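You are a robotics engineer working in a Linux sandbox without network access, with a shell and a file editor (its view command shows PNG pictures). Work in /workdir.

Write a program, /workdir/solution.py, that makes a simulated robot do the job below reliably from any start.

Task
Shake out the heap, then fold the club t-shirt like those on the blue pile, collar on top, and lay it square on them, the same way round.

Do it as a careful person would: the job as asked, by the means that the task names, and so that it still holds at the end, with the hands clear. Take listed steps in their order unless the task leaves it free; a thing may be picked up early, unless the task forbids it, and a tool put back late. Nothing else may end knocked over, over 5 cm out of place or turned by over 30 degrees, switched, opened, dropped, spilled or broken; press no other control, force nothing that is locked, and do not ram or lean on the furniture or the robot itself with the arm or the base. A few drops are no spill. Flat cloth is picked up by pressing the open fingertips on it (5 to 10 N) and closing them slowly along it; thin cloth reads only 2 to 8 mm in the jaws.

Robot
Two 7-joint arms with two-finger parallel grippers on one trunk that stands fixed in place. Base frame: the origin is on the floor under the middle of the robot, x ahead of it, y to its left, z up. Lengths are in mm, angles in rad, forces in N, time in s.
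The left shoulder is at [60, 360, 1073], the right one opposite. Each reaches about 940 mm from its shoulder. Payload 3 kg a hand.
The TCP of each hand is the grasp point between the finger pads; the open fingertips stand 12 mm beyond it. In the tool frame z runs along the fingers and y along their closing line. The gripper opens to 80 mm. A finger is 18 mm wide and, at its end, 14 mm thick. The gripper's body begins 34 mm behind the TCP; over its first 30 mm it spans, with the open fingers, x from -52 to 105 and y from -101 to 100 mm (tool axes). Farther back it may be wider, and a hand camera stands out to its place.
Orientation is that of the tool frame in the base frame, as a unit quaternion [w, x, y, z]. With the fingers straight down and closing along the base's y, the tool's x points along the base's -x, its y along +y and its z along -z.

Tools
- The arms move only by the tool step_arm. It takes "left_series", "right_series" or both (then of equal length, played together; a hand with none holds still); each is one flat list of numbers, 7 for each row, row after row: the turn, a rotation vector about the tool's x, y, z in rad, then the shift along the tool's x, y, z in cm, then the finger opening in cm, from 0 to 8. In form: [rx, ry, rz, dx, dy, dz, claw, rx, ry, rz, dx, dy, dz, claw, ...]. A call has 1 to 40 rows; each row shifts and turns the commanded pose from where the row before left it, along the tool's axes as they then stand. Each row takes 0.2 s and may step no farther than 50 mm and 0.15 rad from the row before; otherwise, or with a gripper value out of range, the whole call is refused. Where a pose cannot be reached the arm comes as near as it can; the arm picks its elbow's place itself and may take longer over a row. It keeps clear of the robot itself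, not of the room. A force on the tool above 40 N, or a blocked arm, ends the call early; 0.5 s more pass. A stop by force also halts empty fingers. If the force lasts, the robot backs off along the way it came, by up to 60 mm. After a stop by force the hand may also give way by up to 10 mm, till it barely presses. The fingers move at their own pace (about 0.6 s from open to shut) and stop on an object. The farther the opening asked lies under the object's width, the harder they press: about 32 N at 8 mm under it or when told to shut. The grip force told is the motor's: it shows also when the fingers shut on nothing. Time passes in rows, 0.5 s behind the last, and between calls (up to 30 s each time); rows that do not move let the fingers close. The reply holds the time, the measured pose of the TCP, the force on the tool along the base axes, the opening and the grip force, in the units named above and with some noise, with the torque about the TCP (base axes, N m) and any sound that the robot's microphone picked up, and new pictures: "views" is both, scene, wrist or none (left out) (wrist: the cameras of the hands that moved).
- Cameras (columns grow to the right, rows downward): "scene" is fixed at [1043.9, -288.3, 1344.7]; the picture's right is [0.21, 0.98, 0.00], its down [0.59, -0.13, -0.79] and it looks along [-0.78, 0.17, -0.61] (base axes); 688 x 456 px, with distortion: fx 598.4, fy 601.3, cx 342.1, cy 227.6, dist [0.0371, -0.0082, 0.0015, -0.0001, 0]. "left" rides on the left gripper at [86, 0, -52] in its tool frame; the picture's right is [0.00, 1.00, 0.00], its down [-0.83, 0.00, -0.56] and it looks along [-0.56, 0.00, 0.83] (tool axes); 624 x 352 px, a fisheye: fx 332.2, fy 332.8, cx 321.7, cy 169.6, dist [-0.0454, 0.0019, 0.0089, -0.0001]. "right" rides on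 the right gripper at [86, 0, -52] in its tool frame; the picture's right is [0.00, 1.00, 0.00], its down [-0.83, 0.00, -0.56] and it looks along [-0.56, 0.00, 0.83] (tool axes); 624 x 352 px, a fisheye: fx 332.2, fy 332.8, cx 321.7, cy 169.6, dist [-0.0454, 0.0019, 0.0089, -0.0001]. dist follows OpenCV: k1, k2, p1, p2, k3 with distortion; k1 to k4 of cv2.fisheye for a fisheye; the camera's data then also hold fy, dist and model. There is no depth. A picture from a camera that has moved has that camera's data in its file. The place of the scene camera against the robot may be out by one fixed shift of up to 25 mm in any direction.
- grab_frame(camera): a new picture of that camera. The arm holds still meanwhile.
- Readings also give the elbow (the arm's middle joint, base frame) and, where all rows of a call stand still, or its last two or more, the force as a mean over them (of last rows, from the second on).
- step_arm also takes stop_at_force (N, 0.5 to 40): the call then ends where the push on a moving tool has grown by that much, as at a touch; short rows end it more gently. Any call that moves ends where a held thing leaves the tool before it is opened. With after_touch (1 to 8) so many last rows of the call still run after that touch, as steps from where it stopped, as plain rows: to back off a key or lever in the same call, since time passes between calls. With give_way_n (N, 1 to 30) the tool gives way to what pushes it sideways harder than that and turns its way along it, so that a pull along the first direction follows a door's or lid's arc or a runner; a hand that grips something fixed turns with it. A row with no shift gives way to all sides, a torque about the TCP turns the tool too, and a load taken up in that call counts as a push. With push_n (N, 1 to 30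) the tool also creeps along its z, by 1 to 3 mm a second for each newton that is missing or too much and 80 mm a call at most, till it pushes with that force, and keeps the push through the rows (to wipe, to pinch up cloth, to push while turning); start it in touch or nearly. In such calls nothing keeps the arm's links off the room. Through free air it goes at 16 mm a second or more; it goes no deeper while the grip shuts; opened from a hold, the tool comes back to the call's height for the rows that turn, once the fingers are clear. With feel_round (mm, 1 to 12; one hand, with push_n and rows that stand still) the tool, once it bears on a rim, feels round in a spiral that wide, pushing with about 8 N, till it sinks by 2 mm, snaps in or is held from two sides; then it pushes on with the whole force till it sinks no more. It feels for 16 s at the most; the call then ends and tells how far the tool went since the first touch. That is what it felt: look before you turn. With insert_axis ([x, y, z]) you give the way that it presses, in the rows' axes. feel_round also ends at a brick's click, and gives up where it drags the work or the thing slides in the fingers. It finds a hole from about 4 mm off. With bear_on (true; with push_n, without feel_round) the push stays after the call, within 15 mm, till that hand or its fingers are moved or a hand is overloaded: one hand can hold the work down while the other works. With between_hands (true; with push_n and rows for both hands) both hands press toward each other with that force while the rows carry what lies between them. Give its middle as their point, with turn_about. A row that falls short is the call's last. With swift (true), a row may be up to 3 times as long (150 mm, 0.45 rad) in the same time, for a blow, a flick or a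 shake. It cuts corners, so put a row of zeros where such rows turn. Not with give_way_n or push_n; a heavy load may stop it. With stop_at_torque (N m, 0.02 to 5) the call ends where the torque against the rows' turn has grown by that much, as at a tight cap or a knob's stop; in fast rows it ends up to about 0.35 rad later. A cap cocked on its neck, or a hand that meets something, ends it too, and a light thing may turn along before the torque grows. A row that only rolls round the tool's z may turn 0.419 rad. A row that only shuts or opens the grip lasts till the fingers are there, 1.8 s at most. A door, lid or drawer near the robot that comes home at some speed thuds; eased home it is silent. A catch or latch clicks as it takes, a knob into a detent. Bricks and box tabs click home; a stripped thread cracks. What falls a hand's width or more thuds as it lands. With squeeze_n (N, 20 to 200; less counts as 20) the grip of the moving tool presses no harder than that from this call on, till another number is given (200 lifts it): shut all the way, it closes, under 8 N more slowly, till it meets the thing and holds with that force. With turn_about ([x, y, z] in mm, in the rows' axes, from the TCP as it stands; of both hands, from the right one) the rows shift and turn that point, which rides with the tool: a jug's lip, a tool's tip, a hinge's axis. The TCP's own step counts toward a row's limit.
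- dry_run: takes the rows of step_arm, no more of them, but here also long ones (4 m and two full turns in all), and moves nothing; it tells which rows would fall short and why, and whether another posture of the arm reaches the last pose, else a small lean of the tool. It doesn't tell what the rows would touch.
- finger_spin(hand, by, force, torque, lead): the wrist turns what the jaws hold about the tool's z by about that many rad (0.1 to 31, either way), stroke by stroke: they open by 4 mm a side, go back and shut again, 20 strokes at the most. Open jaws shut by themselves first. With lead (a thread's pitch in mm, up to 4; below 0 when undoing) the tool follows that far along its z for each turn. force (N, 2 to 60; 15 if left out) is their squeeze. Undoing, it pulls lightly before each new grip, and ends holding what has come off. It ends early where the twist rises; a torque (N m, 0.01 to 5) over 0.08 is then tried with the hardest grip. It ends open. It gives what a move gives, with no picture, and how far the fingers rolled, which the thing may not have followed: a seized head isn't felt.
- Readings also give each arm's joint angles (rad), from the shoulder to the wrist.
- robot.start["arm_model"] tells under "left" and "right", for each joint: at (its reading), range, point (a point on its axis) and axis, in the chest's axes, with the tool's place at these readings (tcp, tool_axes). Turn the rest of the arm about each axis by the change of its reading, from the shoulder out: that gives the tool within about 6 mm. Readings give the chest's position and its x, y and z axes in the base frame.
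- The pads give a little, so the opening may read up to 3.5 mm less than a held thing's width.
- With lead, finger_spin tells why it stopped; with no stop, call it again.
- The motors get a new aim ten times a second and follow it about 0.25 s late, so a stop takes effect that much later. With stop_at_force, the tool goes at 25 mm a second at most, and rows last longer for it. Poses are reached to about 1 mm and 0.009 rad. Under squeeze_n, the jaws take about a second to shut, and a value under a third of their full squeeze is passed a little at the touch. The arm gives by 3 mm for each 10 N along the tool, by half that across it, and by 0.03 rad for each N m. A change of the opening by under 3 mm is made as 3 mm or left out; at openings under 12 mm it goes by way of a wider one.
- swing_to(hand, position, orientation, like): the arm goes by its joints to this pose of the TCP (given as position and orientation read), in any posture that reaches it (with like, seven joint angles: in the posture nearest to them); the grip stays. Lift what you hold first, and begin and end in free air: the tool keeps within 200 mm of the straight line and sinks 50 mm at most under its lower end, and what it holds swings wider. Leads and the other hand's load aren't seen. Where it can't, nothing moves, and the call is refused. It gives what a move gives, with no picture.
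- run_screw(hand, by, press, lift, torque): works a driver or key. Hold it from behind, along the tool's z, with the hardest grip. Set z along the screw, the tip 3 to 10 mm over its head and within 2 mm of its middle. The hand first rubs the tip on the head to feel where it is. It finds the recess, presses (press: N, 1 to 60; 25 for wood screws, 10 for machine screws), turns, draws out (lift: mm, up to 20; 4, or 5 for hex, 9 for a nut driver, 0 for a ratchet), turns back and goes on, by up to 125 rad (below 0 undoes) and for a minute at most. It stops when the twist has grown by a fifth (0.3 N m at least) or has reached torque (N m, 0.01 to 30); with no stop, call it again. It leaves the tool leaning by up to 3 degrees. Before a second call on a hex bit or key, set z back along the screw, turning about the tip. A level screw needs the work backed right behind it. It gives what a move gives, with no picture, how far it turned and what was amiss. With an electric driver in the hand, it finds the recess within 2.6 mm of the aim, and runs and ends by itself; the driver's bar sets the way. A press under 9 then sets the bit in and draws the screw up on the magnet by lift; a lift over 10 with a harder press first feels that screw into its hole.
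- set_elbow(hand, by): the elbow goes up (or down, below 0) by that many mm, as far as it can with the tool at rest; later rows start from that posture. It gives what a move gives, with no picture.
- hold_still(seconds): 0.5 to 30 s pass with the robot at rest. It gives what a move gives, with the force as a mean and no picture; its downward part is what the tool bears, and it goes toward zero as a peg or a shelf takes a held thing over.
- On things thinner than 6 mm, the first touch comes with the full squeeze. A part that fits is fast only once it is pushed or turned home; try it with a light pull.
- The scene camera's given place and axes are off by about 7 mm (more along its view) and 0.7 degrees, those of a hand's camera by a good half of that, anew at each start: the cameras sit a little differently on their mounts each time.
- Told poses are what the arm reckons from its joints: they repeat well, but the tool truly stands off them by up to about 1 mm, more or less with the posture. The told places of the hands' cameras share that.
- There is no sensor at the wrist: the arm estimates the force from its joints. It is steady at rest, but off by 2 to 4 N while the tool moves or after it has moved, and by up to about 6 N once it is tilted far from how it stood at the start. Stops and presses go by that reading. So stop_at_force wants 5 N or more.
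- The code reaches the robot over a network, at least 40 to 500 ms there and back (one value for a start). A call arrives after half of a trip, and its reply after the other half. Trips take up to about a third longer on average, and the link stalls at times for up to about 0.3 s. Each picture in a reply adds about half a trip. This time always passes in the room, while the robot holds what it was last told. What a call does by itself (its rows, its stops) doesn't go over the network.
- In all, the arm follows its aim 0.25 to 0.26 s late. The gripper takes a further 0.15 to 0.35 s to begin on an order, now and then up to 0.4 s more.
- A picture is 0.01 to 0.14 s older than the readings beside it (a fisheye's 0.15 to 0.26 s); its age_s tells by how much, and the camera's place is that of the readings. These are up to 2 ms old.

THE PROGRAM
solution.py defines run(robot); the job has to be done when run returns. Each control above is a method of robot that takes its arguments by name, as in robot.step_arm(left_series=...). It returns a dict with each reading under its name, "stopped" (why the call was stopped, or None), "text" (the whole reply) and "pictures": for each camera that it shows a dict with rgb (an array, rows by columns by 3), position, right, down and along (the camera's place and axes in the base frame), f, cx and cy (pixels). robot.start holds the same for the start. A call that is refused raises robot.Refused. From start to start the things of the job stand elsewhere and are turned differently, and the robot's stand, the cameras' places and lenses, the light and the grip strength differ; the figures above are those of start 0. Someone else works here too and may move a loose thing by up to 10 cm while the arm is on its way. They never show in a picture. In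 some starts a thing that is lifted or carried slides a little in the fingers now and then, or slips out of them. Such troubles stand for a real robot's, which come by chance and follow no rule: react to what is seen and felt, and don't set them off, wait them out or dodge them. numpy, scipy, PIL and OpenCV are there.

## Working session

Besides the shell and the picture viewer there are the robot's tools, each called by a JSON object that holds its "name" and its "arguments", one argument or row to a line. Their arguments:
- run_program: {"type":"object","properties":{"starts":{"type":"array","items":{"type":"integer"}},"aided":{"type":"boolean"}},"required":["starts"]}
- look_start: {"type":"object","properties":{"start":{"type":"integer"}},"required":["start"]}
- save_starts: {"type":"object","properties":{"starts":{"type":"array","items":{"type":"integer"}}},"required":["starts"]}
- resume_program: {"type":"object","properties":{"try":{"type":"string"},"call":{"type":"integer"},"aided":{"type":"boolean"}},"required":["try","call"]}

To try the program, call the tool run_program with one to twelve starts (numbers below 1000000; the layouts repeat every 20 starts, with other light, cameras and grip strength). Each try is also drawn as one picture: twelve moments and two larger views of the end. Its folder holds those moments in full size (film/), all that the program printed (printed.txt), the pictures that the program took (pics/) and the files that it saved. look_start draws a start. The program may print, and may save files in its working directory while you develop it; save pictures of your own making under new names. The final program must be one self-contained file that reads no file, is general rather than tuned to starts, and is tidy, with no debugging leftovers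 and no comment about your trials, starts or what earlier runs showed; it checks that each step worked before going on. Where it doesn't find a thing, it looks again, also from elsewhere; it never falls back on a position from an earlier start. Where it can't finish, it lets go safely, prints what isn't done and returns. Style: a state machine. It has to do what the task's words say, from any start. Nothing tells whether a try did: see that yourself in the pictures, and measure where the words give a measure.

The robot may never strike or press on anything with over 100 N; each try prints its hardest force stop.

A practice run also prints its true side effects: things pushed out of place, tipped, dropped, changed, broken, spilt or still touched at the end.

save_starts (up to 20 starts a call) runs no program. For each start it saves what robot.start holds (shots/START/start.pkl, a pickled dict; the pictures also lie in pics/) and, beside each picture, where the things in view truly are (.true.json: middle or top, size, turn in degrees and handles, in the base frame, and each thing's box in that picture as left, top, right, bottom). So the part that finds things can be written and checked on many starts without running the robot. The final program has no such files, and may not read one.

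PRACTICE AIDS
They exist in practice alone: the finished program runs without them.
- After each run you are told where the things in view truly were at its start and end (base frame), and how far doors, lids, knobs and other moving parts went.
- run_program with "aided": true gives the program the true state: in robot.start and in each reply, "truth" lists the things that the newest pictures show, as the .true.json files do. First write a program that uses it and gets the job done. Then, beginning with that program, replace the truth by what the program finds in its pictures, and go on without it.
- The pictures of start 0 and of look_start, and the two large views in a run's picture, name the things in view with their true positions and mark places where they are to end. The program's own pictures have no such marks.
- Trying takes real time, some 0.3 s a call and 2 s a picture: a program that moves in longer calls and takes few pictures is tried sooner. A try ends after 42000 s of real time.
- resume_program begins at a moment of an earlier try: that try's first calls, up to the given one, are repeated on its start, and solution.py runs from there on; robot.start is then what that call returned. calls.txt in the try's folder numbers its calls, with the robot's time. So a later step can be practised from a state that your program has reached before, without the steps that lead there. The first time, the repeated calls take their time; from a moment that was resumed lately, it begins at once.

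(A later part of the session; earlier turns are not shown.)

```bash
cd /workdir && cat tools/tail.py tools/build.sh tools/two.sh tools/batch.sh tools/ed.py; cat lab/e3.py; cat lab/lab.py; ls lab sim tools runs
```

```text
# ================================================================ practice only
import sys as _sys, time as _time
_T0 = _time.time(); _LIMIT = int(__import__('os').environ.get('LIM', 300))
_play = Arms.play
def _noisy_play(self, views=None, **options):
    want = {h: self.pose[h][0] for h in HANDS if self.rows[h]}; n = max(map(len, self.rows.values())); t = self.reply['t']
    real = not hasattr(self.robot, 'pile_boxes')
    ok = _play(self, views or ('both' if real and _noisy_play.t0 else None), **options); L = self.reply
    f = _sys._getframe(1); name = f.f_code.co_name if f.f_code.co_name != 'carry' else f.f_back.f_code.co_name
    _noisy_play.calls += (n + 39) // 40
    if real and 'scene' in L.get('pictures', {}): cv2.imwrite(f'scene_{_noisy_play.calls:03d}.png', L['pictures']['scene']['rgb'][..., ::-1])
    if n: print(f" #{_noisy_play.calls} {name[:9]} n{n} {L['t']:.0f}+{L['t'] - t - n * .2:.1f}", *[f"{h[0]}{np.round(L[h + '_position']).astype(int).tolist()}e{norm(V(*L[h + '_position']) - want[h]):.0f} g{L[h + '_finger_gap']:.1f} q{L[h + '_joint angles'][4]:.1f},{L[h + '_joint angles'][5]:.1f}".replace(', ', ',') for h in want], (L['stopped'] or '')[8:70],
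                *[l[:170] for l in L['text'].split('\n') if 'out of reach' in l or 'meet' in l])
    if L['t'] > _LIMIT + _noisy_play.t0: raise SystemError('practice limit')
    return ok
_noisy_play.calls = 0; _noisy_play.t0 = 0
Arms.play = _noisy_play
def _r(e): return str([np.round(x).astype(int).tolist() if isinstance(x, (float, np.floating, np.ndarray)) else {k[0]: np.round(v).astype(int).tolist() for k, v in x.items()} if isinstance(x, dict) else x for x in e]).replace(' ', '').replace("'", '')
def _trace(cls, name):
    f = getattr(cls, name)
    def g(self, *a, **k):
        if name in ('fold_first_side',): _noisy_play.t0 = int(__import__('os').environ.get('LIM', 150))
        r = f(self, *a, **k); L = self.arms.reply if cls is Job else None
        if name == 'locate': print('  fit', np.round(r), 'up' if self.face_up else 'down', 'share', round(self.share, 2))
        elif name == 'lies_open': print('  open', r, _r(self.errors))
        elif name == 'see_pile': print('  board', np.round(self.board), [(t['centre'][:2], round(t['yaw'] + 90)) for t in L.get('truth') or [] if t['name'] == 'shirt board'])
        elif name == 'see_shirt':
            for t in L.get('truth') or []:
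                if t['name'] == 'club t-shirt' and 'own_corners' in t: print('  own', str(np.array(t['own_corners'] + [t['neck']], int).tolist()).replace(' ', ''), t.get('lies_open'))
        else: print('==', name, '->', r and r.__name__, _r(self.errors) if name in ('spread', 'check_first_side', 'check_strip') else '', f"t{L['t']:.0f} r{_time.time() - _T0:.0f}")
        return r
    g.__name__ = name; setattr(cls, name, g)
_trace(Shirt, 'locate')
for _n in 'lies_open see_pile see_shirt clear_table shake_out begin_again hang_from_tip stretch_ends spread fold_first_side check_first_side fold_other_side check_strip bring_pile lay_on_pile check_result return_pile'.split(): _trace(Job, _n)
#!/bin/bash
cd /workdir; cat core.py tools/tail.py > dev.py
#!/bin/bash
# two.sh prog s1 seed1 s2 seed2
cd /workdir; (python3 sim/run.py $1 $2 $3 > f1.txt 2>&1 & python3 sim/run.py $1 $4 $5 > f2.txt 2>&1; wait)
python3 -c "
import cv2,numpy as np
cv2.imwrite('view/a.png',np.concatenate([cv2.imread('fruns/$2_$3/film.png'),cv2.imread('fruns/$4_$5/film.png')]))"
#!/bin/bash
# batch.sh prog tag first last : surrogate runs start=n%20 seed=n
cd /workdir; mkdir -p batch/$2
seq $3 $4 | xargs -P2 -I{} sh -c "python3 sim/run.py $1 \$(({} % 20)) {} > batch/$2/{}.txt 2>&1"
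def edit(path,*pairs):
    s=open(path).read()
    for a,b in zip(pairs[::2],pairs[1::2]):
        assert s.count(a)==1,(s.count(a),a[:80])
        s=s.replace(a,b)
    open(path,'w').write(s)
def swap(path,name,new,indent='    '):
    """replace the def called name"""
    import re
    s=open(path).read(); m=re.search(rf'^{indent}def {name}\(.*?(?=^{indent}def |^{indent}# ----|^\S|\Z)' if indent else rf'^def {name}\(.*?\n(?=\n\n\S|\Z)',s,re.S|re.M); assert m,name
    tail=len(m.group(0))-len(m.group(0).rstrip('\n'))
    open(path,'w').write(s[:m.start()]+(new.strip('\n')+'\n'*tail if new else '')+s[m.end():])
# back half from a flat shirt
import sys; sys.path.insert(0,'/workdir/lab')
from lab import *
m=load('/workdir/dev.py'); V=m.V; k=int(sys.argv[1])
L=Lab(m,c=(10.,13.,16.)[k%3],start=k,seed=k); j,a=L.flat((625,-115),-90,k%2==0); L.autosave(f'/workdir/view/e{k}.png',7)
j.home=V(*L.r.home[:2],np.degrees(L.r.home[2])); j.board=V(580,400,0)
see=j.see_shirt
def see2(*p,**q): r=see(*p,**q); L.shot('look',centre=(620,-120,740)); return r
j.see_shirt=see2
car=j.carry
def car2(*p,**q):
    car(*p,**q)
    if sys._getframe(1).f_code.co_name=='lay_on_pile': L.shot('hang','x'); L.shot('hang','y')
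j.carry=car2
j.return_pile=lambda:(L.shot('pile',centre=np.r_[L.r.board[:2],800],scale=.9),L.box(V(*L.r.board[:2],np.degrees(L.r.board[2])),scale=.9),print(L.r.score()))[2]
j.run(j.spread)
import sys,time; sys.path[:0]=['/workdir/sim','/workdir/tools','/workdir']
import fake; from fake import Fake, quick, pickle, np, cv2
from mont import mont
import importlib.util
def load(path):
    sp=importlib.util.spec_from_file_location('sol',path); m=importlib.util.module_from_spec(sp); sp.loader.exec_module(m); return m
class Lab:
    def __init__(s,m,c=12.,h=17.,start=0,seed=0,board=(580,400,0),**kw):
        s.r=Fake(start,seed,None,h=h,c=c,seam=.7,comp=.15,mu=.4,**kw); s.c=s.r.c; s.m=m; s.ims=[]; s.names=[]
        if board: s.r.board[:]=[board[0],board[1],np.radians(board[2])]
    def flat(s,centre,heading,up):
        s.c.flat(np.array(centre,float),heading,up); s.c.set_boxes([fake.TABLE])
        for i in range(30): s.c.block()
        return s.go()
    def go(s):
        s.r.begin(); s.job=s.m.Job(s.r); s.a=s.job.arms; return s.job,s.a
    def P(s,u,v):
        w=np.exp(-np.sum((s.c.UV-[v,u])**2,1)/200); A=np.c_[np.ones(len(w)),s.c.UV-[v,u]]
        return np.linalg.lstsq(A*w[:,None],s.c.X*w[:,None],rcond=None)[0][0]
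    def shot(s,name,view='top',centre=None,scale=.55):
        im=quick(s.c,view,360,scale,None if centre is None else np.array(centre,float)); s.ims.append(im); s.names.append(f'{name} t{s.r.t:.0f}')
    def box(s,pose,size=(244,215),scale=.55):
        p=s.m.to_table(np.array(pose,float),s.m.rectangle(size))-pose[:2]; cv2.polylines(s.ims[-1],[np.int32(180-p[:,::-1]*scale)],True,(0,0,255),1)
    def save(s,f,cols=6): mont(s.ims,f,cols,1,s.names)
    def autosave(s,f,cols=7):
        import atexit; atexit.register(lambda:(s.shot('end'),s.save(f,cols)))
def join(files,out='/workdir/view/a.png',k=.7):
    I=[cv2.imread(f) for f in files]; w=max(i.shape[1] for i in I); cv2.imwrite(out,np.concatenate([np.pad(i,((0,0),(0,w-i.shape[1]),(0,0))) for i in I])); cv2.imwrite(out,cv2.resize(cv2.imread(out),None,fx=k,fy=k,interpolation=cv2.INTER_AREA))
lab:
b1.py
b10.py
back.py
bias.py
cal.py
core_v3.py
core_v4a.py
core_v4b.py
core_v5.py
core_v6.py
dry.py
e1.py
e2.py
e3.py
est.py
fold_far_side_12.npy
fold_far_side_16.npy
fold_hem_12.npy
fold_hem_16.npy
lab.py
masks.py
mk6.py
pile.py
plan.py
push.py
run010.py
samples.py
strip12.npy
strip18.npy
xfer.py

runs:
002_start3
003_start3
004_start0
004_start1
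004_start2
004_start3
005_start6
005_start9
006_start11
006_start18
007_start0
008_start0
009_start11
009_start18
010_start0
010_start11
exp006.py

sim:
cloth.py
fake.py
heaps
jit.py
kin.py
run.py

tools:
__pycache__
back2.sh
batch.sh
build.sh
ed.py
geo.py
lib.py
meter.py
mont.py
tail.py
top.py
tops.py
two.sh
```

```bash
cd /workdir && cat sim/cloth.py; cat tools/tops.py
```

```text
import numpy as np, cv2
from scipy.spatial import Delaunay
from jit import Arena
ORG=np.array([600.,0,740])
# half pattern (x across, y from the hem up), mm
PAT=dict(hem=(180,0),pit=(180,282),cuff=(209,250),tip=(268,350),sh=(152,422),neck=(54,465),fd=55,bd=18)
def pattern(h,P=PAT):
    def line(a,b,first=False):
        a,b=np.array(a,float),np.array(b,float); n=max(1,round(np.linalg.norm(b-a)/h)); return [a+(b-a)*k/n for k in range(0 if first else 1,n+1)]
    side=line(P['hem'],P['pit'],True)+line(P['pit'],P['cuff']); cuff=line(P['cuff'],P['tip'])[:-1]; top=line(P['tip'],P['sh'],True)+line(P['sh'],P['neck'])
    m=lambda L:[p*[-1,1] for p in L[::-1]]
    UV=[];PAN=[];TRI=[];TP=[];seam={}
    for pan,depth in((1,P['fd']),(-1,P['bd'])):
        t=np.linspace(0,np.pi,400); c=np.c_[P['neck'][0]*np.cos(t),P['neck'][1]-depth*np.sin(t)]; s=np.r_[0,np.cumsum(np.linalg.norm(np.diff(c,axis=0),axis=1))]
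        n=round(s[-1]/h); neck=[c[np.searchsorted(s,s[-1]*k/n)] for k in range(1,n)]
        hem=line((-P['hem'][0],0),P['hem'])[:-1]
        parts=[(side,1),(cuff,0),(top,1),(neck,0),(m(top),1),(m(cuff),0),(m(side),1),(hem,0)]
        B=np.array([p for L,_ in parts for p in L]); S=[f for L,f in parts for _ in L]; poly=B.astype(np.float32)
        G=np.array([((i+.5*(j%2))*h,j*h*.866) for j in range(60) for i in range(-40,41)])
        G=G[[cv2.pointPolygonTest(poly,(float(a),float(b)),True)>.55*h for a,b in G]]
        Q=np.r_[B,G]
        for it in range(12):
            T=Delaunay(Q).simplices; T=T[[cv2.pointPolygonTest(poly,tuple(map(float,Q[t].mean(0))),True)>.1*h for t in T]]
            if it<11:
                acc=np.zeros_like(Q); cnt=np.zeros(len(Q))
                for a,b in((0,1),(1,2),(2,0),(1,0),(2,1),(0,2)): np.add.at(acc,T[:,a],Q[T[:,b]]); np.add.at(cnt,T[:,a],1)
                Q[len(B):]=(acc/np.maximum(cnt,1)[:,None])[len(B):]
        ids=[]
        for k,p in enumerate(Q):
            key=tuple(np.round(p,2)) if k<len(B) and S[k] else None
            if key in seam: ids.append(seam[key]); continue
            if key: seam[key]=len(UV)
            ids.append(len(UV)); UV.append(p); PAN.append(0 if key else pan)
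        T=np.array(ids)[T]; TRI+=list(T if pan>0 else T[:,::-1]); TP+=[pan]*len(T)
    UV,PAN,TRI,TP=map(np.array,(UV,PAN,TRI,TP)); keep=(PAN[TRI]!=0).any(1)|(TP>0)
    return UV,PAN,TRI[keep],TP[keep]
def integrate():
    for i in range(NV):
        p=X[i]; XP[i]=p
        if W[i]>0.0: X[i]=p+(V[i]*DAMP+F[i]*DT)*DT
        else: X[i]=p+KV[i]
def bend():
    for i in range(NV): F[i]=vec(0.0,0.0,-9810.0)
    for h in range(NH):
        k=h*4; i1=H[k]; i2=H[k+1]; i3=H[k+2]; i4=H[k+3]
        x3=X[i3]; x4=X[i4]; e=x4-x3; a3=X[i1]-x3; a4=a3-e; b3=X[i2]-x3; b4=b3-e
        n1=cross(a3,a4); n2=cross(b4,b3); q1=1.0/max(sq(n1),NMIN); q2=1.0/max(sq(n2),NMIN); l=sqrt(sq(e)+1.0); s=sqrt(q1*q2)
        th=sqrt(max(2.0-2.0*dot(n1,n2)/sqrt((sq(n1)+0.01)*(sq(n2)+0.01)),0.0))
        sn=dot(cross(n1,n2),e)*s/l
        if th<0.3: th=sn
        elif sn<0.0: th=-th
        n1=n1*q1; n2=n2*q2; u1=n1*l; u2=n2*l; u3=(dot(a4,e)*n1+dot(b4,e)*n2)/l; u4=-(u1+u2+u3)
        rate=dot(u1,V[i1])+dot(u2,V[i2])+dot(u3,V[i3])+dot(u4,V[i4])
        f=HK[h]*th-BDAMP*rate/(sq(u1)+sq(u2)+sq(u3)+sq(u4)+0.001)
        F[i1]+=f*u1; F[i2]+=f*u2; F[i3]+=f*u3; F[i4]+=f*u4
        if AIR>0.0:
            n1=n1/sqrt(sq(n1)+1e-12); f=dot(n1,V[i1]); F[i1]-=n1*f*abs(f)*AIR; f=dot(n1,V[i2]); F[i2]-=n1*f*abs(f)*AIR
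def stretch():
    for k in range(NE):
        i=E[k+k]; j=E[k+k+1]; a=X[i]; b=X[j]; d=b-a; l=sqrt(sq(d)+1e-6); c=l-EL[k]; wi=W[i]; wj=W[j]
        c=max(c,0.0)+min(c,0.0)*COMP+dot(d,d-XP[j]+XP[i])/l*EDAMP
        d=d*(c/(l*(wi+wj+1e-6))); X[i]=a+d*wi; X[j]=b-d*wj
def prims(mode):
    if mode==0:
        for t in range(NT): k=t*3; C[t]=(X[T[k]]+X[T[k+1]]+X[T[k+2]])*0.33333
    else:
        for t in range(NE): C[t]=(X[E[t+t]]+X[E[t+t+1]])*0.5
def broad(mode,n):
    lo=X[0]; hi=lo
    for i in range(NV): lo=min(lo,X[i]); hi=max(hi,X[i])
    r=RT
    if mode==1: r=RE
    inv=1.0/r; lo=lo-r*1.01; p=(hi-lo)*inv; nx=floor(x(p))+2; ny=floor(y(p))+2; nc=nx*ny*(floor(z(p))+2); r=r*r
    if nc>990000 or nc<1: return -1
    for c in range(nc+2): CS[c]=0
    for t in range(n):
        p=(C[t]-lo)*inv; c=(floor(z(p))*ny+floor(y(p)))*nx+floor(x(p)); CI[t]=c; CS[c+2]+=1
    for c in range(nc): CS[c+2]+=CS[c+1]
    for t in range(n):
        c=CI[t]; k=CS[c+1]; CS[c+1]=k+1; SI[k]=t; SP[k]=C[t]
    m=0; cnt=NV
    if mode==1: cnt=n
    for i in range(cnt):
        q=X[i]; first=0; a=i
        if mode==1: q=SP[i]; first=i+1; a=SI[i]
        p=(q-lo)*inv; c0=(floor(z(p))*ny+floor(y(p)))*nx+floor(x(p))
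        for dz in range(-1,2):
            for dy in range(-1,2):
                c=c0+(dz*ny+dy)*nx
                for k in range(max(CS[c-1],first),CS[c+2]):
                    if sq(SP[k]-q)<r: PL[m]=a*16384+SI[k]; m+=1
        if m>1900000: break
    return m
def narrow(mode,wide,n,m):
    """wide=1: PL -> candidates; wide=0: candidates -> contacts (appended from m)"""
    tt=TGEO; stamp=IP[0]
    if wide==1: tt=TBROAD
    for k in range(n):
        if wide==1: key=PL[k]
        else: key=CL[k+mode*400000]
        a=key>>14; b=key&16383
        if mode==0:
            i0=a; b=b*3; i1=T[b]; i2=T[b+1]; i3=T[b+2]
            if i0==i1 or i0==i2 or i0==i3: continue
            o=X[i1]; e1=X[i2]-o; e2=X[i3]-o; d=X[i0]-o
        else:
            i0=E[a+a]; i1=E[a+a+1]; i2=E[b+b]; i3=E[b+b+1]
            if i0==i2 or i0==i3 or i1==i2 or i1==i3: continue
            o=X[i0]; e1=o-X[i1]; d=X[i2]; e2=X[i3]-d; d=o-d
        nn=cross(e1,e2); q=sq(nn)
        if q<PARAL: continue
        g=nn/q; s=dot(cross(d,e2),g); t=dot(cross(e1,d),g)
        if mode==0: out=max(max(-s,-t),s+t-1.0)
        else: out=max(abs(s-0.5),abs(t-0.5))-0.5
        if out>0.6: continue
        if mode==0: w0=1.0; w1=s+t-1.0; w2=-s; w3=-t
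        else: w0=1.0-s; w1=s; w2=t-1.0; w3=-t
        nn=nn/sqrt(q); dist=dot(nn,d); rv=(V[i0]*w0+V[i1]*w1+V[i2]*w2+V[i3]*w3)*tt
        if wide==1:
            if out<0.2+sqrt(sq(rv))*INVH and abs(dist)<THICK+2.0+abs(dot(rv,nn))*1.2 and m<399000: CL[m+mode*400000]=key; m+=1
        elif out<0.06 and abs(dist)<THICK+0.8+abs(dot(rv,nn))*1.2 and m<99000:
            sg=1
            if dist<0.0: sg=0
            if mode==1 and a>b: key=b*16384+a
            key=key*2+mode; hs=(((key*40503)>>7)+key*7&524287)*2
            if HT[hs]==key and HT[hs+1]>>1>=stamp-2 and abs(dist)<THICK: sg=HT[hs+1]&1
            HT[hs]=key; HT[hs+1]=stamp*2+sg
            if sg==0: nn=-nn
            q=w0*w0*W[i0]+w1*w1*W[i1]+w2*w2*W[i2]+w3*w3*W[i3]
            if q>0.1:
                b=m*4; KI[b]=i0; KI[b+1]=i1; KI[b+2]=i2; KI[b+3]=i3; KW[m]=vec(w0,w1,w2,w3); KN[m]=nn; KQ[m]=1.0/q; m+=1
    return m
def contacts(n):
    for m in range(n):
        b=m*4; i0=KI[b]; i1=KI[b+1]; i2=KI[b+2]; i3=KI[b+3]; ww=KW[m]; w0=x(ww); w1=y(ww); w2=z(ww); w3=w(ww); nn=KN[m]
        p0=X[i0]; p1=X[i1]; p2=X[i2]; p3=X[i3]; d=(p1-p0)*w1+(p2-p0)*w2+(p3-p0)*w3; c=THICK-dot(d,nn)
        if c>0.0:
            d=(p0-XP[i0])*w0+(p1-XP[i1])*w1+(p2-XP[i2])*w2+(p3-XP[i3])*w3; vn=dot(d,nn); d=d-nn*vn
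            c=min(c,max(-vn,0.0)+min(c*0.15,0.1))
            d=(nn*c-d*min(1.0,MUC*c/sqrt(sq(d)+1e-12)))*KQ[m]
            X[i0]=p0+d*w0*W[i0]; X[i1]=p1+d*w1*W[i1]; X[i2]=p2+d*w2*W[i2]; X[i3]=p3+d*w3*W[i3]
def boxes(n):
    for b in range(n):
        k=b*8; c=BX[k]+BX[k+5]; BX[k]=c; ax=BX[k+1]; ay=BX[k+2]; az=BX[k+3]; hf=BX[k+4]; mv=BX[k+5]; mu=x(BX[k+6]); rr=sq(hf)
        for i in range(NV):
            p=X[i]; d=p-c
            if sq(d)>rr: continue
            l=vec(dot(d,ax),dot(d,ay),dot(d,az)); q=hf-abs(l)
            if z(q)<=0.0 or x(q)<=0.0 or y(q)<=0.0 or W[i]==0.0: continue
            pen=z(q); nn=az; s=z(l)
            if x(q)<pen: pen=x(q); nn=ax; s=x(l)
            if y(q)<pen: pen=y(q); nn=ay; s=y(l)
            if s<0.0: nn=-nn
            d=p-XP[i]-mv; vn=dot(d,nn); d=d-nn*vn; pen=min(pen,max(-vn,0.0)+0.1)
            X[i]=p+nn*pen-d*min(1.0,mu*pen/sqrt(sq(d)+1e-12))
def finish():
    for i in range(NV): V[i]=max(min((X[i]-XP[i])*IDT,4000.0),-4000.0)
def raster(n,wd,ht):
    for t in range(n):
        k=t*3; a=RP[RT3[k]]; b=RP[RT3[k+1]]; c=RP[RT3[k+2]]; lo=min(min(a,b),c); hi=max(max(a,b),c)
        if z(lo)<5.0 or x(lo)<-3000.0: continue
        e1=b-a; e2=c-a; det=x(e1)*y(e2)-y(e1)*x(e2)
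        if abs(det)<1e-5: continue
        det=1.0/det
        for j in range(max(floor(y(lo))+1,0),min(floor(y(hi))+1,ht)):
            for i in range(max(floor(x(lo))+1,0),min(floor(x(hi))+1,wd)):
                dx=i-x(a); dy=j-y(a); s=(dx*y(e2)-dy*x(e2))*det; u=(x(e1)*dy-y(e1)*dx)*det
                if s>=0.0 and u>=0.0 and s+u<=1.0:
                    d=z(a+e1*s+e2*u); k=j*wd+i
                    if d<z(ZB[k]): ZB[k]=vec(s,u,d,flt(t))
class Cloth:
    def __init__(s,h=17.,c=16.,seam=0.3,thick=2.2,mu=0.5,dt=1e-3,damp=1.0,air=0.0,comp=0.15,pat=PAT,ee=True):
        s.UV,s.PAN,s.T,s.TP=UV,PAN,T,TP=pattern(h,pat); s.pat=pat; s.dt=dt; s.ee=ee; s.thick=thick; nv=len(UV); A=s.A=Arena(); ed={}
        for t,p in zip(T,TP):
            for k in range(3): ed.setdefault((min(t[k],t[k-1]),max(t[k],t[k-1])),[]).append((t[k-1],t[k],t[k-2],p))
        E=np.array(list(ed)); E=E[np.random.default_rng(0).permutation(len(E))]; s.E=E; H=[];HK=[]
        area=lambda a,b,c:abs((UV[b]-UV[a])[0]*(UV[c]-UV[a])[1]-(UV[b]-UV[a])[1]*(UV[c]-UV[a])[0])/2
        av=sum(area(*t) for t in T)/nv
        for L in ed.values():
            if len(L)==2:
                (a,b,w1,p1),(_,_,w2,p2)=L; H.append((w1,w2,a,b)); HK.append(9810*c**3/av*np.sum((UV[a]-UV[b])**2)/(area(a,b,w1)+area(a,b,w2))*(1 if p1==p2 else seam))
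        o=np.random.default_rng(0).permutation(len(H)); H=np.array(H)[o]; HK=np.array(HK)[o]
        for n in 'X XP V F KV'.split(): A.new(n,'v',nv)
        A.new('W','f',np.ones(nv)); A.new('H','i',H); A.new('HK','f',HK); A.new('E','i',E); s.EL=np.linalg.norm(UV[E[:,0]]-UV[E[:,1]],axis=1); A.new('EL','f',s.EL); A.new('T','i',T)
        for n,k,m in [('C','v',16384),('SP','v',16384),('CI','i',16384),('SI','i',16384),('CS','i',1000000),('PL','i',2000000),('CL','i',800000),('HT','i',1048576),('IP','i',8),('KI','i',400000),('KW','v',100000),('KN','v',100000),('KQ','f',100000),('BX','v',256),('RP','v',60000),('RT3','i',300000),('ZB','v',1400000)]: A.new(n,k,m)
        A.K.update(NV=nv,NH=len(H),NE=len(E),NT=len(T),DT=dt,IDT=1/dt,DAMP=1-damp*dt,NMIN=(h*h*.4)**2,BDAMP=40.0,AIR=float(air),COMP=comp,EDAMP=0.05,RT=h*.62+4,RE=h*1.1,TGEO=4*dt,TBROAD=12*dt,PARAL=(h*h*.12)**2,INVH=1/h,THICK=thick,MUC=mu)
        for f in(integrate,bend,stretch,prims,broad,narrow,contacts,boxes,finish,raster): setattr(s,f.__name__,A.compile(f))
        s.nb=0; s.key={k+sg:int(np.argmin(np.linalg.norm(UV-np.array(pat[k])*[m,1],axis=1))) for k in('hem','pit','cuff','tip','sh','neck') for sg,m in(('+',1),('-',-1))}
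    @property
    def X(s): return s.A.X[:,:3]+ORG
    def set(s,X): s.A.X[:,:3]=X-ORG; s.A.V[:]=0; s.A.HT[:]=0
    def flat(s,centre,heading,face_up,z=742.5):
        """heading: direction hem -> collar, degrees"""
        a=np.radians(heading); u=np.array([np.cos(a),np.sin(a),0]); r=np.array([u[1],-u[0],0]); f=1 if face_up else -1
        s.set(np.r_[centre[:2],z]+np.outer(s.UV[:,0]*f,r)+np.outer(s.UV[:,1]-s.pat['neck'][1]/2,u)+np.outer(s.PAN*f*1.2,[0,0,1]))
    def set_boxes(s,B):
        """(centre at the block's start, axes (columns), half, shift in the block, mu)"""
        s.nb=len(B)
        for b,(c,R,hf,mv,mu) in enumerate(B):
            k=s.A.BX[8*b:8*b+8]; k[0,:3]=c-ORG; k[1:4,:3]=R.T; k[4,:3]=hf; k[5,:3]=np.asarray(mv)/12; k[6,0]=mu
    def block(s):
        """twelve steps"""
        s.prims(0); m=s.broad(0,len(s.T)); assert m>=0,'cloth blew up'; nt=s.narrow(0,1,m,0); ne=0
        if s.ee: s.prims(1); ne=s.narrow(1,1,s.broad(1,len(s.E)),0)
        for g in range(3):
            s.A.IP[0]+=1; n=s.narrow(1,0,ne,s.narrow(0,0,nt,0))
            for k in range(4):
                s.bend()
                s.integrate(); s.stretch(); s.stretch(); s.contacts(n); s.boxes(s.nb); s.finish()
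        s.stat=(nt,ne,n)
TABLE=(np.array([810.,105,690]),np.eye(3),np.array([391.,626,51.1]),np.zeros(3),0.5)
FLOOR=(np.array([600.,0,-100]),np.eye(3),np.array([1500.,1500,101]),np.zeros(3),0.5)
def quick(c,view,size=400,scale=.5,centre=None):
    X=c.X; m=X.mean(0) if centre is None else centre; R={'top':[[0,-1,0],[-1,0,0],[0,0,-1]],'x':[[0,-1,0],[0,0,-1],[1,0,0]],'y':[[-1,0,0],[0,0,-1],[0,-1,0]]}[view]
    P=(X-m)@np.array(R,float).T; A=c.A; A.RP[:len(P),:3]=P*[scale,scale,1]+[size/2,size/2,3000]; A.RT3[:c.T.size]=c.T.ravel(); Z=A.ZB[:size*size]; Z[:]=[0,0,1e9,-1]; c.raster(len(c.T),size,size)
    t=Z[:,3].astype(int); n=np.cross(P[c.T[:,1]]-P[c.T[:,0]],P[c.T[:,2]]-P[c.T[:,0]]); n/=np.linalg.norm(n,axis=1)[:,None]+1e-9
    col=np.where((c.TP>0)[:,None],[230,150,70],[150,190,90]); col=np.where((n[:,2]>0)[:,None],col*[.4,.4,2.5],col); sh=.35+.65*abs(n@[.3,.3,.9])
    return np.where((t>=0)[:,None],np.clip(col*sh[:,None],0,255)[t],235).astype(np.uint8).reshape(size,size,3)
if __name__=='__main__':
    import time,sys; sys.path.insert(0,'../tools'); from mont import mont
    ims=[]
    for cb in (12.,20.):
        c=Cloth(c=cb); print(len(c.UV),len(c.E),len(c.T)); c.flat(np.array([700,0]),0,True); c.set_boxes([TABLE]); A=c.A
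        for i in range(20): c.block()
        ims.append(quick(c,'top')); g=np.linalg.norm(c.UV-[45,440],axis=1)<14; A.W[g]=0; t=time.time()
        for i in range(350):
            A.KV[g,:3]=[0,0,.3*(i<180)]; c.block()
        print('lift',(time.time()-t)/4.2,c.stat,'hang',np.ptp(c.X[:,2]),abs(A.V).max()); ims+=[quick(c,'x'),quick(c,'y')]; t=time.time()
        for i in range(250):
            A.KV[g,:3]=[0,0,-.2]; c.block()
        A.W[:]=1
        for i in range(100): c.block()
        print('heap',(time.time()-t)/4.2,c.stat,c.X[:,2].max()-740,abs(A.V).max()); ims+=[quick(c,'top'),quick(c,'x')]
    mont(ims,'../view/a.png',5)
import sys,glob,os; sys.path.insert(0,'/workdir/tools')
from geo import *; from mont import mont
def tops(run,s=2.0,x0=370,x1=1000,y0=-420,y1=340,z=743):
    out=[]; d=run+'/pics' if os.path.isdir(run+'/pics') else run
    for n in sorted({os.path.basename(f)[:3] for f in glob.glob(d+'/???_*.png')}):
        C=[load(f) for f in (f'{d}/{n}_left.png',f'{d}/{n}_right.png') if os.path.exists(f)]
        C=[c for c in C if abs(c['position'][2]-1280)<12 and abs(c['along'][2]+.92)<.02 and c['position'][1]<100]
        if not C: continue
        X,Y=np.meshgrid(np.arange(x1,x0,-s),np.arange(y1,y0,-s),indexing='ij'); acc=0; W=1e-9
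        for c in C:
            uv=project(c,np.stack([X,Y,np.full_like(X,z)],-1)); u,v=uv[...,0],uv[...,1]; a=np.abs(u-c['cx'])
            w=((u>1)&(u<622)&(v>1)&(v<350))*np.where((v>228)&(a>80)&(a<160+.9*(v-228)),1e-4,1)*np.exp(-a/25)*1e6
            acc=acc+ortho(c,z,x0,x1,y0,y1,s)*w[...,None]; W=W+w
        out.append((n,grid((acc/W[...,None]).astype(np.uint8),x1,y1,s)))
    return out
if __name__=='__main__':
    A=[a for a in sys.argv[1:] if '=' not in a]; K=dict(a.split('=') for a in sys.argv[1:] if '=' in a)
    T=[(r[-7:]+' '+t[0],t[1]) for r in A for t in tops(r,float(K.get('s',2.5))) if int(K.get('a',0))<=int(t[0])<=int(K.get('b',999))]
    mont([t[1] for t in T],'/workdir/view/a.png',int(K.get('c',5)),1,[t[0] for t in T])
```

```bash
cd /workdir && cat sim/fake.py sim/run.py
```

```text
"""Stand-in for the simulated robot, on my own cloth model."""
import numpy as np, cv2, pickle, json, os, sys, collections
sys.path.insert(0,'/workdir/tools')
from scipy.spatial.transform import Rotation as Rot
from cloth import *; from kin import *; from geo import project
HANDS=('left','right'); BL=0.012
CAM_P=np.array([86.,0,-52]); CAM_R=np.array([[0,1,0],[-.8273,0,-.5617],[-.5617,0,.8273]]).T
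def Rz(a): return rodr(np.array([0,0,1.]),a)
def texture(P):
    top=P['neck'][1]; T=np.zeros((2,560,700,3),np.uint8); T[:]=(50,92,146); px=lambda L:np.int32([(350+a,top-b) for a,b in L]); f=T[0]
    for L in([(-75,142),(0,135),(75,142),(75,156),(0,163),(-75,156)],[(-4,120),(4,120),(7,140),(4,190),(-4,190),(-7,140)],[(-28,188),(0,182),(28,188),(28,197),(-28,197)]): cv2.fillPoly(f,[px(L)],(215,170,65))
    t=np.zeros((30,230),np.uint8); cv2.putText(t,'HARBOUR FLYERS',(2,24),0,.85,255,3); t=cv2.resize(t,(180,28))[::-1]; f[int(top)-238:int(top)-210,260:440][t>100]=(205,205,205)
    for k,d in((0,P['fd']),(1,P['bd'])): cv2.ellipse(T[k],(350,int(top)),(int(P['neck'][0]+11),int(d+11)),0,180,360,(42,76,120),10)
    return T
def boxmesh(c,R,hf,step=25):
    V=[];T=[];n0=0
    for a in range(3):
        b,d=(a+1)%3,(a+2)%3; nb,nd=int(2*hf[b]/step)+2,int(2*hf[d]/step)+2
        for sg in(-1,1):
            G=np.zeros((nb,nd,3)); G[...,a]=sg*hf[a]; G[...,b]=np.linspace(-hf[b],hf[b],nb)[:,None]; G[...,d]=np.linspace(-hf[d],hf[d],nd)
            I=np.arange(nb*nd).reshape(nb,nd)+n0; n0+=nb*nd; V.append(G.reshape(-1,3))
            T+=[np.c_[I[:-1,:-1].ravel(),I[1:,:-1].ravel(),I[1:,1:].ravel()],np.c_[I[:-1,:-1].ravel(),I[1:,1:].ravel(),I[:-1,1:].ravel()]]
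    return np.concatenate(V)@R.T+c,np.concatenate(T)
class Hand: pass
class Refused(Exception): pass
class Fake:
    Refused=Refused
    def __init__(s,start=0,seed=0,out=None,cloth=None,slip=0.,**kw):
        s.rng=np.random.default_rng(seed*100+start); s.c=cloth or Cloth(**kw); s.out=out; s.t=0.; s.calls=0; s.film=[]; s.warn=collections.OrderedDict(); s.slip=slip; s.awake_t=0; s.snap=[]
        d=s.d=pickle.load(open(f'/workdir/shots/{start%20}/start.pkl','rb')); s.tex=texture(s.c.pat); s.rays={}; s.calm=0; s.lat=s.rng.uniform(.05,.5); s.slide={}
        B=[t for c in('left','scene') for t in json.load(open(f'/workdir/shots/{start%20}/pics/000_{c}.true.json'))['things'] if t['name']=='folded club t-shirt' and t['centre'][2]>780][0]
        s.board=np.array([B['centre'][0]-2.5,B['centre'][1]+.5,np.radians(B['yaw']+89)]); s.home=s.board.copy(); s.H={}; s.gain=s.rng.uniform(.75,1.2)*s.rng.uniform(.93,1.07,3)
        for h in HANDS:
            a=s.H[h]=Hand(); a.q=np.array(d[h+'_joint angles']); a.p,a.R=np.array(d[h+'_position']),np.diag([-1.,1,-1]); a.cmd=(a.p.copy(),a.R.copy()); a.aim=a.cmd
            a.hist=collections.deque([(a.p,a.R)]*31,31); a.gap=a.gcmd=80.; a.gh=collections.deque([80.]*42,42); a.held=None; a.F=np.zeros(3); a.press=0; a.bias=np.zeros(3); a.stack=0
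            a.ce=(s.rng.normal(0,2.2,3),Rot.from_rotvec(s.rng.normal(0,.004,3)).as_matrix())
        if out: os.makedirs(out,exist_ok=True)
    def heap(s,seed,at=(630,-210)):
        c=s.c; f=f'/workdir/sim/heaps/{len(c.UV)}_{seed}.npy'; r=np.random.default_rng(seed); c.set_boxes([TABLE]); A=c.A
        if not os.path.exists(f):
            c.flat(np.array([800,100]),r.uniform(0,360),r.random()<.6); g=np.linalg.norm(c.UV-c.UV[r.integers(len(c.UV))]*[.7,.7]-[0,70],axis=1)<14; A.W[g]=0
            for i in range(200): A.KV[g,:3]=[0,0,.35*(i<130)]; c.block()
            while c.X[g,2].min()>860: A.KV[g,:3]=[.1*np.cos(i/15),.1*np.sin(i/15),-.3]; i+=1; c.block()
            A.W[:]=1
            for i in range(130): c.block()
            os.makedirs(os.path.dirname(f),exist_ok=True); np.save(f,c.X)
        X=np.load(f); m=np.r_[X[:,:2].mean(0),0]; c.set((X-m)@Rz(s.rng.uniform(0,6.28)).T+np.r_[at,0]); s.begin()
    def begin(s): s.start=s.reply(('scene','left','right')); s.start['arm_model']=s.d['arm_model']
    def pile_boxes(s):
        R=Rz(s.board[2]); c=s.board[:2]
        return [(np.r_[c,747.5],R,np.array([150,130,7.5])),(np.r_[c,775],R,np.array([120,102,20.]))]
    def hand_boxes(s,a):
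        g=a.gap/2+7
        return [(a.p+a.R@c,a.R,np.array(hf,float)) for c,hf in(([0,g,-11],[9,7,23]),([0,-g,-11],[9,7,23]),([0,0,-67],[30,100,33]),([68,0,-58],[36,22,22]),([0,0,-190],[45,45,90]))]
    def support(s,P):
        l=(P[:,:2]-s.board[:2])@Rz(s.board[2])[:2,:2]; z=np.where((P[:,0]>420)&(P[:,0]<1200)&(P[:,1]>-520)&(P[:,1]<730),740.,0)
        z=np.where((np.abs(l)<[144,124]).all(1),755,z); return np.where((np.abs(l)<[120,102]).all(1),795,z)
    def say(s,k,v=''):
        if k not in s.warn: s.warn[k]=f't={s.t:.1f} {v}'; print('   !!',k,s.warn[k])
    def tick(s):
        c=s.c; A=c.A; X=c.X; B=[TABLE,FLOOR]; near=False; b0=s.board.copy()
        for h,a in s.H.items():
            a.hist.append(a.aim); a.gh.append(a.gcmd); old=s.hand_boxes(a); Hs=list(a.hist)[:21:4]
            p=np.mean([x[0] for x in Hs],0); U,_,Vt=np.linalg.svd(sum(x[1] for x in Hs)); R=U@Vt; g=a.gap/2+7; a.F=np.zeros(3); a.press=0
            if p[2]<900:
                tips=p+np.array([[x,y,12] for y in(g,-g) for x in(-9,9)])@R.T; sup=s.support(tips); mid=tips.reshape(2,2,3).mean(1)
                for k in range(2):
                    if a.held is None: a.stack=min(20,1.2*np.sum((np.linalg.norm(X[:,:2]-mid[k,:2],axis=1)<22)&(X[:,2]<mid[k,2]+30))/6.)
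                    sup[2*k:2*k+2]+=a.stack if a.held is None else 1
                pen=(sup-tips[:,2]).max(); a.press=pen
                if pen>0: p=p+[0,0,pen]; a.F[2]=pen/.3
                if pen>12: s.say('pressed hard '+h,pen)
                body=p+np.array([[x,y,-34] for x in(-52,30) for y in(-100,0,100)]+[[105,-25,-34],[105,25,-34],[112,0,-70]])@R.T
                if (s.support(body)>body[:,2]).any(): s.say('hand body hits '+h,np.round(p))
                for t in tips:
                    if t[2]<754:
                        Rb=Rz(s.board[2])[:2,:2]; l=(t[:2]-s.board[:2])@Rb; q=np.array([150,130])-np.abs(l)
                        if q.min()>0:
                            k=np.argmin(q); n=-np.sign(l[k])*Rb[:,k]; r=t[:2]-s.board[:2]; d=n*q[k]; key=(h,round(float((t-p)@R[:,1])),round(float((t-p)@R[:,0])))
                            if key in s.slide and s.slide[key][0]>s.t-.02: tg=Rb[:,1-k]; d=d+tg*np.clip(l[1-k]-s.slide[key][1][1-k],-.6*q[k],.6*q[k])
                            J=np.array([-r[1],r[0]]); f=np.linalg.solve(np.eye(2)+np.outer(J,J)/110**2,d); s.board+=np.r_[f,J@f/110**2]
                            s.slide[key]=(s.t,(t[:2]-s.board[:2])@Rz(s.board[2])[:2,:2])
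            if p[1]>400:
                d=np.linalg.norm(p+np.array([[x,y,z] for x in(-52,52) for y in(-100,0,100) for z in(-34,-64)]+[[105,0,-50],[0,0,-120],[0,0,-207]])@R.T-[795,675,965],axis=1).min()-90
                if d<45: s.say(f'lamp {d//15*15:.0f}',np.round(p))
            a.p,a.R=p,R; g0=a.gap; want=a.gh[0]; L=(X-p)@R
            if want<g0-.01 and a.held is None and a.gcmd<12 and g0>14:
                flat=a.press>-4 and p[2]<900; S=(np.abs(L[:,0])<12)&(np.abs(L[:,1])<g0/2+(11 if flat else 1))&(L[:,2]>-34)&(L[:,2]<(40 if flat else 13))&(A.W>0)
                if S.any(): a.held=np.where(S)[0]; a.L0=L[S]; a.g0=g0; a.flat=flat; A.W[S]=0; a.gmin=float(np.clip(S.sum()/(g0+20)*13,2,25)); a.grip=a.L0; a.opening=False
            floor=a.gmin if a.held is not None else 0; a.gap=max(g0+np.clip(want-g0,-1.6,1.6),floor)
            if a.held is not None:
                if a.gap>g0+.01 and a.gap>a.gmin+5 or s.slip and a.gap<=floor and s.rng.random()<s.slip*BL:
                    if a.gap<=g0: print('   (slipped)',h,s.t)
                    A.W[a.held]=1; a.held=None; a.free_t=s.t
                else:
                    T=a.L0.copy(); k=min(1,(a.gap+5)/(a.g0+5)); f=a.g0/2+2; y=np.abs(T[:,1])
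                    if a.flat:
                        k=max(k,.25); ridge=np.maximum(f-y,0)*np.sqrt(1-k*k); T[:,1]=np.sign(T[:,1])*(np.minimum(y,f)*k+np.maximum(y-f,0)); T[:,2]-=ridge
                    else: T[:,1]*=max(k,.3)
                    A.KV[a.held,:3]=(p+T@R.T-X[a.held])/12
                    m=np.isin(c.E,a.held); k=m[:,0]!=m[:,1]; e=c.E[k]; sg=np.where(m[k,0],1,-1)[:,None]; d=(X[e[:,1]]-X[e[:,0]])*sg; l=np.linalg.norm(d,axis=1)
                    a.F+=((np.maximum(l-c.EL[k],0)/l)[:,None]*d).sum(0)*.3; near=True
            if ((np.abs(L[:,0])<120)&(np.abs(L[:,1])<120)&(L[:,2]<40)).any():
                near=True
                for k,(o,n) in enumerate(zip(old,s.hand_boxes(a))):
                    if k>=2 or a.held is None and (p[2]>=900 or a.press<-25 or a.gap>25 and s.t-getattr(a,'free_t',-9)<3 and p[2]-12>s.support(p[None])[0]+5): B.append((o[0],n[1],n[2]+2,n[0]-o[0],.5))
        mv=np.r_[s.board[:2]-b0[:2],0]; B+=[(c0-mv,R,hf+1.1,mv,.7) for c0,R,hf in s.pile_boxes()]
        s.calm=0 if near or np.abs(mv).max()>0 and (np.linalg.norm(X[:,:2]-s.board[:2],axis=1)<200).any() else s.calm+1
        if s.calm<60: c.set_boxes(B); c.block(); s.awake_t+=BL
        else: A.V[:]=0
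        s.t+=BL
        if s.out and int(s.t/1.5)>=len(s.film): s.film.append(s.overview())
    def wait(s,t):
        for i in range(int(round(t/BL))): s.tick()
    def plan(s,kw):
        out={}
        for h in HANDS:
            if kw.get(h+'_series') is not None:
                p,R=s.H[h].cmd; q=s.H[h].q; out[h]=[]; rows=np.array(kw[h+'_series'],float).reshape(-1,7); k=3 if kw.get('swift') else 1
                if not 0<len(rows)<=40: raise Refused('rows')
                for r in rows:
                    if not kw.get('dry') and(np.linalg.norm(r[3:6])>5*k+1e-6 or np.linalg.norm(r[:3])>.15*k+1e-6 or not 0<=r[6]<=8): raise Refused(f'row too long {r}')
                    p=p+R@r[3:6]*10; R=R@Rot.from_rotvec(r[:3]).as_matrix(); q0=q; q,ep,er=ARMS[h].ik(q,p,R); got=(p,R) if ep<2 and er<.02 else ARMS[h].fk(q)[:2]
                    out[h].append((got,r[6]*10,q,(p,R),ep,er,np.abs(q-q0).max(),np.linalg.norm(r[3:6])*10))
        if len({len(v) for v in out.values()})!=1: raise Refused('lengths')
        return out
    def step_arm(s,**kw):
        P=s.plan(kw); s.wait(s.lat/2); stop=None; F0={h:s.H[h].F.copy() for h in P}; n=len(next(iter(P.values()))); sf=kw.get('stop_at_force'); off={h:np.zeros(3) for h in P}
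        if kw.get('push_n'):
            for i in range(250):
                for h in P:
                    a=s.H[h]; d=np.clip((kw['push_n']-a.F[2])*.03,-.2,.2)*a.R[:,2]; off[h]+=d; a.aim=(a.aim[0]+d,a.aim[1])
                s.tick()
                if all(abs(s.H[h].F[2]-kw['push_n'])<2 for h in P): break
        for k in range(n):
            m=int(max([17]+[P[h][k][6]/2.2/BL for h in P]+[P[h][k][7]/25/BL for h in P if sf])); A0={h:s.H[h].aim for h in P}; rv={}
            for h in P:
                got,g,q,cmd,ep,er,_,l=P[h][k]; a=s.H[h]; a.q=q; a.cmd=(got[0]+off[h],got[1]); rv[h]=Rot.from_matrix(A0[h][1].T@got[1]).as_rotvec()
                if l<.3 and abs(g-a.gcmd)>3 and np.abs(rv[h]).max()<.004: m=max(m,int((.5+abs(g-a.gap)/133)/BL))
                a.gcmd=g
                if ep>4 or er>.04: s.say(f'short {h} call {s.calls+1}',f'row {k} by {ep:.0f} mm {er:.2f} rad at {np.round(cmd[0])} q {np.round(q,2)}')
            cl=clearance(s.H['left'].q,s.H['right'].q)
            if cl<15: s.say(f'arms close call {s.calls+1}',f'row {k} {cl:.0f}')
            for h in P:
                b=ARMS[h].balls(s.H[h].q)
                if (b[:,1]-b[:,3]).min()<-560 or (b[:,1]+b[:,3]).max()>760: s.say(f'shelf {h} call {s.calls+1}',f'row {k}')
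            for j in range(1,m+1):
                for h in P: s.H[h].aim=(A0[h][0]+(P[h][k][0][0]+off[h]-A0[h][0])*j/m,A0[h][1]@rodr(rv[h]/(np.linalg.norm(rv[h])+1e-12),np.linalg.norm(rv[h])*j/m))
                s.tick()
                for h in P:
                    f=np.linalg.norm(s.H[h].F-F0[h])
                    if sf and f>sf: stop=f'stopped in row {k+1} ({h} hand): the force on the tool changed by as much as was asked'
                    if np.linalg.norm(s.H[h].F)>40: stop=f'stopped in row {k+1} ({h} hand): the force on the tool passed its limit'; s.say('force stop',h)
                if stop: break
            if stop:
                for h in P: a=s.H[h]; a.aim=a.cmd=(a.p.copy(),a.R.copy())
                break
        s.wait(.5); v=kw.get('views'); r=s.reply((['scene'] if v in('scene','both') else [])+(list(P) if v in('wrist','both') else [])); r['stopped']=stop; return r
    def swing_to(s,hand,position,orientation,like):
        a=s.H[hand]; w,x,y,z=orientation; R=Rot.from_quat([x,y,z,w]).as_matrix(); p=np.array(position); a.q,e,_=ARMS[hand].ik(like,p,R,80); print('   swing_to',hand,np.round(a.q,2),e); a.cmd=a.aim=(p,R); s.wait(3); return s.reply([])
    def dry_run(s,**kw):
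        P=s.plan(dict(kw,dry=True)); return {'text':str({h:[k for k,r in enumerate(v) if r[4]>3] for h,v in P.items()})}
    def grab_frame(s,camera): s.wait(s.lat/2); return s.reply([camera])
    def hold_still(s,seconds): s.wait(seconds+s.lat/2); return s.reply([])
    def reply(s,cams):
        r={'stopped':None,'text':'','t':round(s.t,1),'pictures':{}}; s.calls+=s.t>0
        for h,a in s.H.items():
            q=Rot.from_matrix(a.R).as_quat(); r.update({h+'_position':np.round(a.p+s.rng.normal(0,.3,3),1).tolist(),h+'_orientation':np.round(q[[3,0,1,2]],3).tolist(),h+'_contact_force':np.round(a.F+s.rng.normal(0,1.5,3),1).tolist(),h+'_finger_gap':round(a.gap,1),h+'_grip_force':30. if a.gcmd<a.gap-1 or a.gcmd==0 else 0.,h+'_joint angles':np.round(a.q,3).tolist()})
        for k in cams:
            cam=dict(s.d['pictures'][k]); true=dict(cam)
            if k!='scene':
                a=s.H[k]
                for D,p,R in((cam,a.p+a.R@CAM_P,a.R@CAM_R),(true,a.p+a.R@(CAM_P+a.ce[0]),a.R@CAM_R@a.ce[1])): D.update(position=p,right=R[:,0],down=R[:,1],along=R[:,2])
            cam['rgb']=s.render(true,k); r['pictures'][k]=cam
            if s.out: cv2.imwrite(f'{s.out}/{s.calls:03d}_{k}.png',cam['rgb'][...,::-1]); json.dump({a:(b.tolist() if isinstance(b,np.ndarray) else b) for a,b in cam.items() if a!='rgb'},open(f'{s.out}/{s.calls:03d}_{k}.json','w'))
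        X=s.c.X; K=s.c.key; f=lambda v:np.round(v).tolist()
        r['truth']=[{'name':'club t-shirt','centre':f(X.mean(0)),'top_z':f(X[:,2].max()),'own_corners':[f(X[K[k]]) for k in('hem-','hem+','tip+','tip-')],'neck':f((X[K['neck+']]+X[K['neck-']])/2)},{'name':'shirt board','centre':f(np.r_[s.board[:2],747]),'yaw':float(np.degrees(s.board[2])-90)}]
        s.snap.append(X.astype(np.float32))
        if s.t>0: s.wait(s.lat/2*(1+len(cams)))
        return r
    def render(s,cam,name,size=None):
        ht,wd=size or cam['rgb'].shape[:2]; c=s.c; A=c.A; X=c.X; V=[X]; T=[c.T]; col=[np.zeros((len(c.T),3))]; n=len(X); eye=np.asarray(cam['position']); pb=s.pile_boxes()
        M=[(pb[0],(95,103,108)),((pb[1][0],pb[1][1],pb[1][2]),(-1,0,0))]
        for h,a in s.H.items():
            hb=s.hand_boxes(a); M+=[(b,(70,68,70)) for b in hb[:2]]+[((a.p+a.R@[0,sg*(a.gap/2+20),-28],a.R,np.array([9,12,12.])),(190,190,195)) for sg in(-1,1)]
            if h!=name:
                M+=[(b,(205,203,205)) for b in hb[2:]]; P=ARMS[h].fk(a.q)[2]
                for u,v in((P[0],P[2]),(P[3],P[4]),(P[4],P[6])):
                    z=(v-u)/np.linalg.norm(v-u); x=np.cross(z,[.1,.2,.97]); x/=np.linalg.norm(x); M.append((((u+v)/2,np.c_[x,np.cross(z,x),z],np.array([48,48,np.linalg.norm(v-u)/2+45])),(215,213,215)))
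        for b,k in M: v,t=boxmesh(*b); V.append(v); T.append(t+n); n+=len(v); col.append(np.tile(k,(len(t),1)))
        V,T,col=map(np.concatenate,(V,T,col)); A.RP[:n,:2]=project(cam,V); A.RP[:n,2]=np.linalg.norm(V-eye,axis=1); A.RT3[:T.size]=T.ravel(); Z=A.ZB[:ht*wd]; Z[:]=[0,0,1e9,-1]; c.raster(len(T),wd,ht)
        if name not in s.rays:
            u,v=np.meshgrid((np.arange(wd)-cam['cx'])/cam['f'],(np.arange(ht)-cam['cy'])/cam['fy']); r=np.hypot(u,v)+1e-9; k=cam['dist']; th=r.copy()
            for i in range(6): th=r/(1+k[0]*th**2+k[1]*th**4+(k[2]*th**6+k[3]*th**8 if cam['model']=='fisheye' else 0))
            if cam['model']!='fisheye': th=np.arctan(th)
            s.rays[name]=np.stack([u/r*np.sin(th),v/r*np.sin(th),np.cos(th)],-1).reshape(-1,3)
        D=s.rays[name]@np.array([cam['right'],cam['down'],cam['along']]); d=(740-eye[2])/np.minimum(D[:,2],-1e-6); P=eye+D*d[:,None]; on=(P[:,0]>420)&(P[:,0]<1200)&(P[:,1]>-520)&(P[:,1]<730)
        im=np.where(on[:,None],[185.,142,100],np.where(D[:,2:]<-.4,[110.,55,25],[85,88,95])); k=np.where((Z[:,3]>=0)&((Z[:,2]<d)|~on))[0]; t=Z[k,3].astype(int); w=np.c_[1-Z[k,0]-Z[k,1],Z[k,:2]]
        N=np.cross(V[T[:,1]]-V[T[:,0]],V[T[:,2]]-V[T[:,0]]); N/=np.linalg.norm(N,axis=1)[:,None]+1e-9; n=N[t]; rgb=col[t].astype(float); cl=t<len(c.T); inside=(n*D[k]).sum(1)>0; n[inside]*=-1
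        uv=(c.UV[c.T[t[cl]]]*w[cl,:,None]).sum(1); rgb[cl]=s.tex[((c.TP[t[cl]]<0)|inside[cl]).astype(int),np.clip(uv[:,1],0,559).astype(int),(uv[:,0]+350).astype(int)]
        m=rgb[:,0]<0; l=((V[T[t[m]]]*w[m,:,None]).sum(1)-pb[1][0])@pb[1][1]; rgb[m]=s.tex[0,(l[:,0]+c.pat['neck'][1]-122).astype(int),(350-l[:,1]).astype(int)]
        im[k]=rgb*(.62+.4*np.clip(n@[-.3,.3,.9],-.5,1))[:,None]; dep=np.minimum(np.where(on,d,3000),Z[:,2]).reshape(ht,wd).astype(np.float32); dep=np.minimum(dep,3000)
        ao=1-.4*np.clip(cv2.GaussianBlur(np.clip(dep-cv2.erode(dep,np.ones((5,5)))-6,0,15),(0,0),1.5)/15,0,1); im=cv2.GaussianBlur((im.reshape(ht,wd,3)*ao[...,None]*s.gain).astype(np.float32),(0,0),.9)
        return np.clip(im+s.rng.normal(0,2.5,im.shape),0,255).astype(np.uint8)
    def overview(s):
        e=np.array([1500,0,1750.]); a=np.array([620,0,900.])-e; a/=np.linalg.norm(a); r=np.array([0,1.,0])
        im=s.render(dict(position=e,along=a,right=r,down=np.cross(a,r),f=330,fy=330,cx=160,cy=130,dist=[0]*5,model='radial'),'over',(260,320))[...,::-1].copy(); return im
    def score(s):
        X=s.c.X; l=(X[:,:2]-s.board[:2])@Rz(s.board[2])[:2,:2]; K=s.c.key; d=s.board-s.home
        return dict(t=round(s.t),awake=round(s.awake_t),lo=np.round(l.min(0)+[122,107.5]).tolist(),hi=np.round(l.max(0)-[122,107.5]).tolist(),z=np.round([X[:,2].min()-795,X[:,2].max()-795]).tolist(),neck=np.round((l[K['neck+']]+l[K['neck-']])/2).tolist(),board=np.round([d[0],d[1],np.degrees(d[2])]).tolist())
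    def save_film(s,path,cols=8,a=0,b=None,n=40):
        from mont import mont
        I=list(range(len(s.film)))[int(a/1.5):None if b is None else int(b/1.5)]; I=I[::(len(I)+n-1)//n]; mont([s.film[i] for i in I],path,cols,.75,[f'{i*1.5:.0f}' for i in I])
import sys,time,importlib.util; sys.path.insert(0,'/workdir/sim')
from fake import *
def load(path):
    sp=importlib.util.spec_from_file_location('sol',path); m=importlib.util.module_from_spec(sp); sp.loader.exec_module(m); return m
CL=dict(h=16.,c=12.,seam=.7,comp=.15,mu=.4)
if __name__=='__main__':
    st=int(sys.argv[2]); seed=int(sys.argv[3]) if len(sys.argv)>3 else st; out=f'/workdir/fruns/{st}_{seed}'; os.system(f'rm -rf {out}')
    CL['c']=(10.,12.,14.)[seed%3]; CL['h']=17.; r=Fake(st,seed,out,**CL); r.heap(seed); t=time.time()
    try: load(sys.argv[1]).run(r)
    finally: print('real',round(time.time()-t),r.score()); r.save_film(out+'/film.png'); pickle.dump((r.snap,r.film),open(out+'/snap.pkl','wb'))
```

```bash
cd /workdir && python3 tools/tops.py runs/010_start0 runs/010_start11 a=30 c=5 s=2.2 && echo ok
```

```text
ok
```

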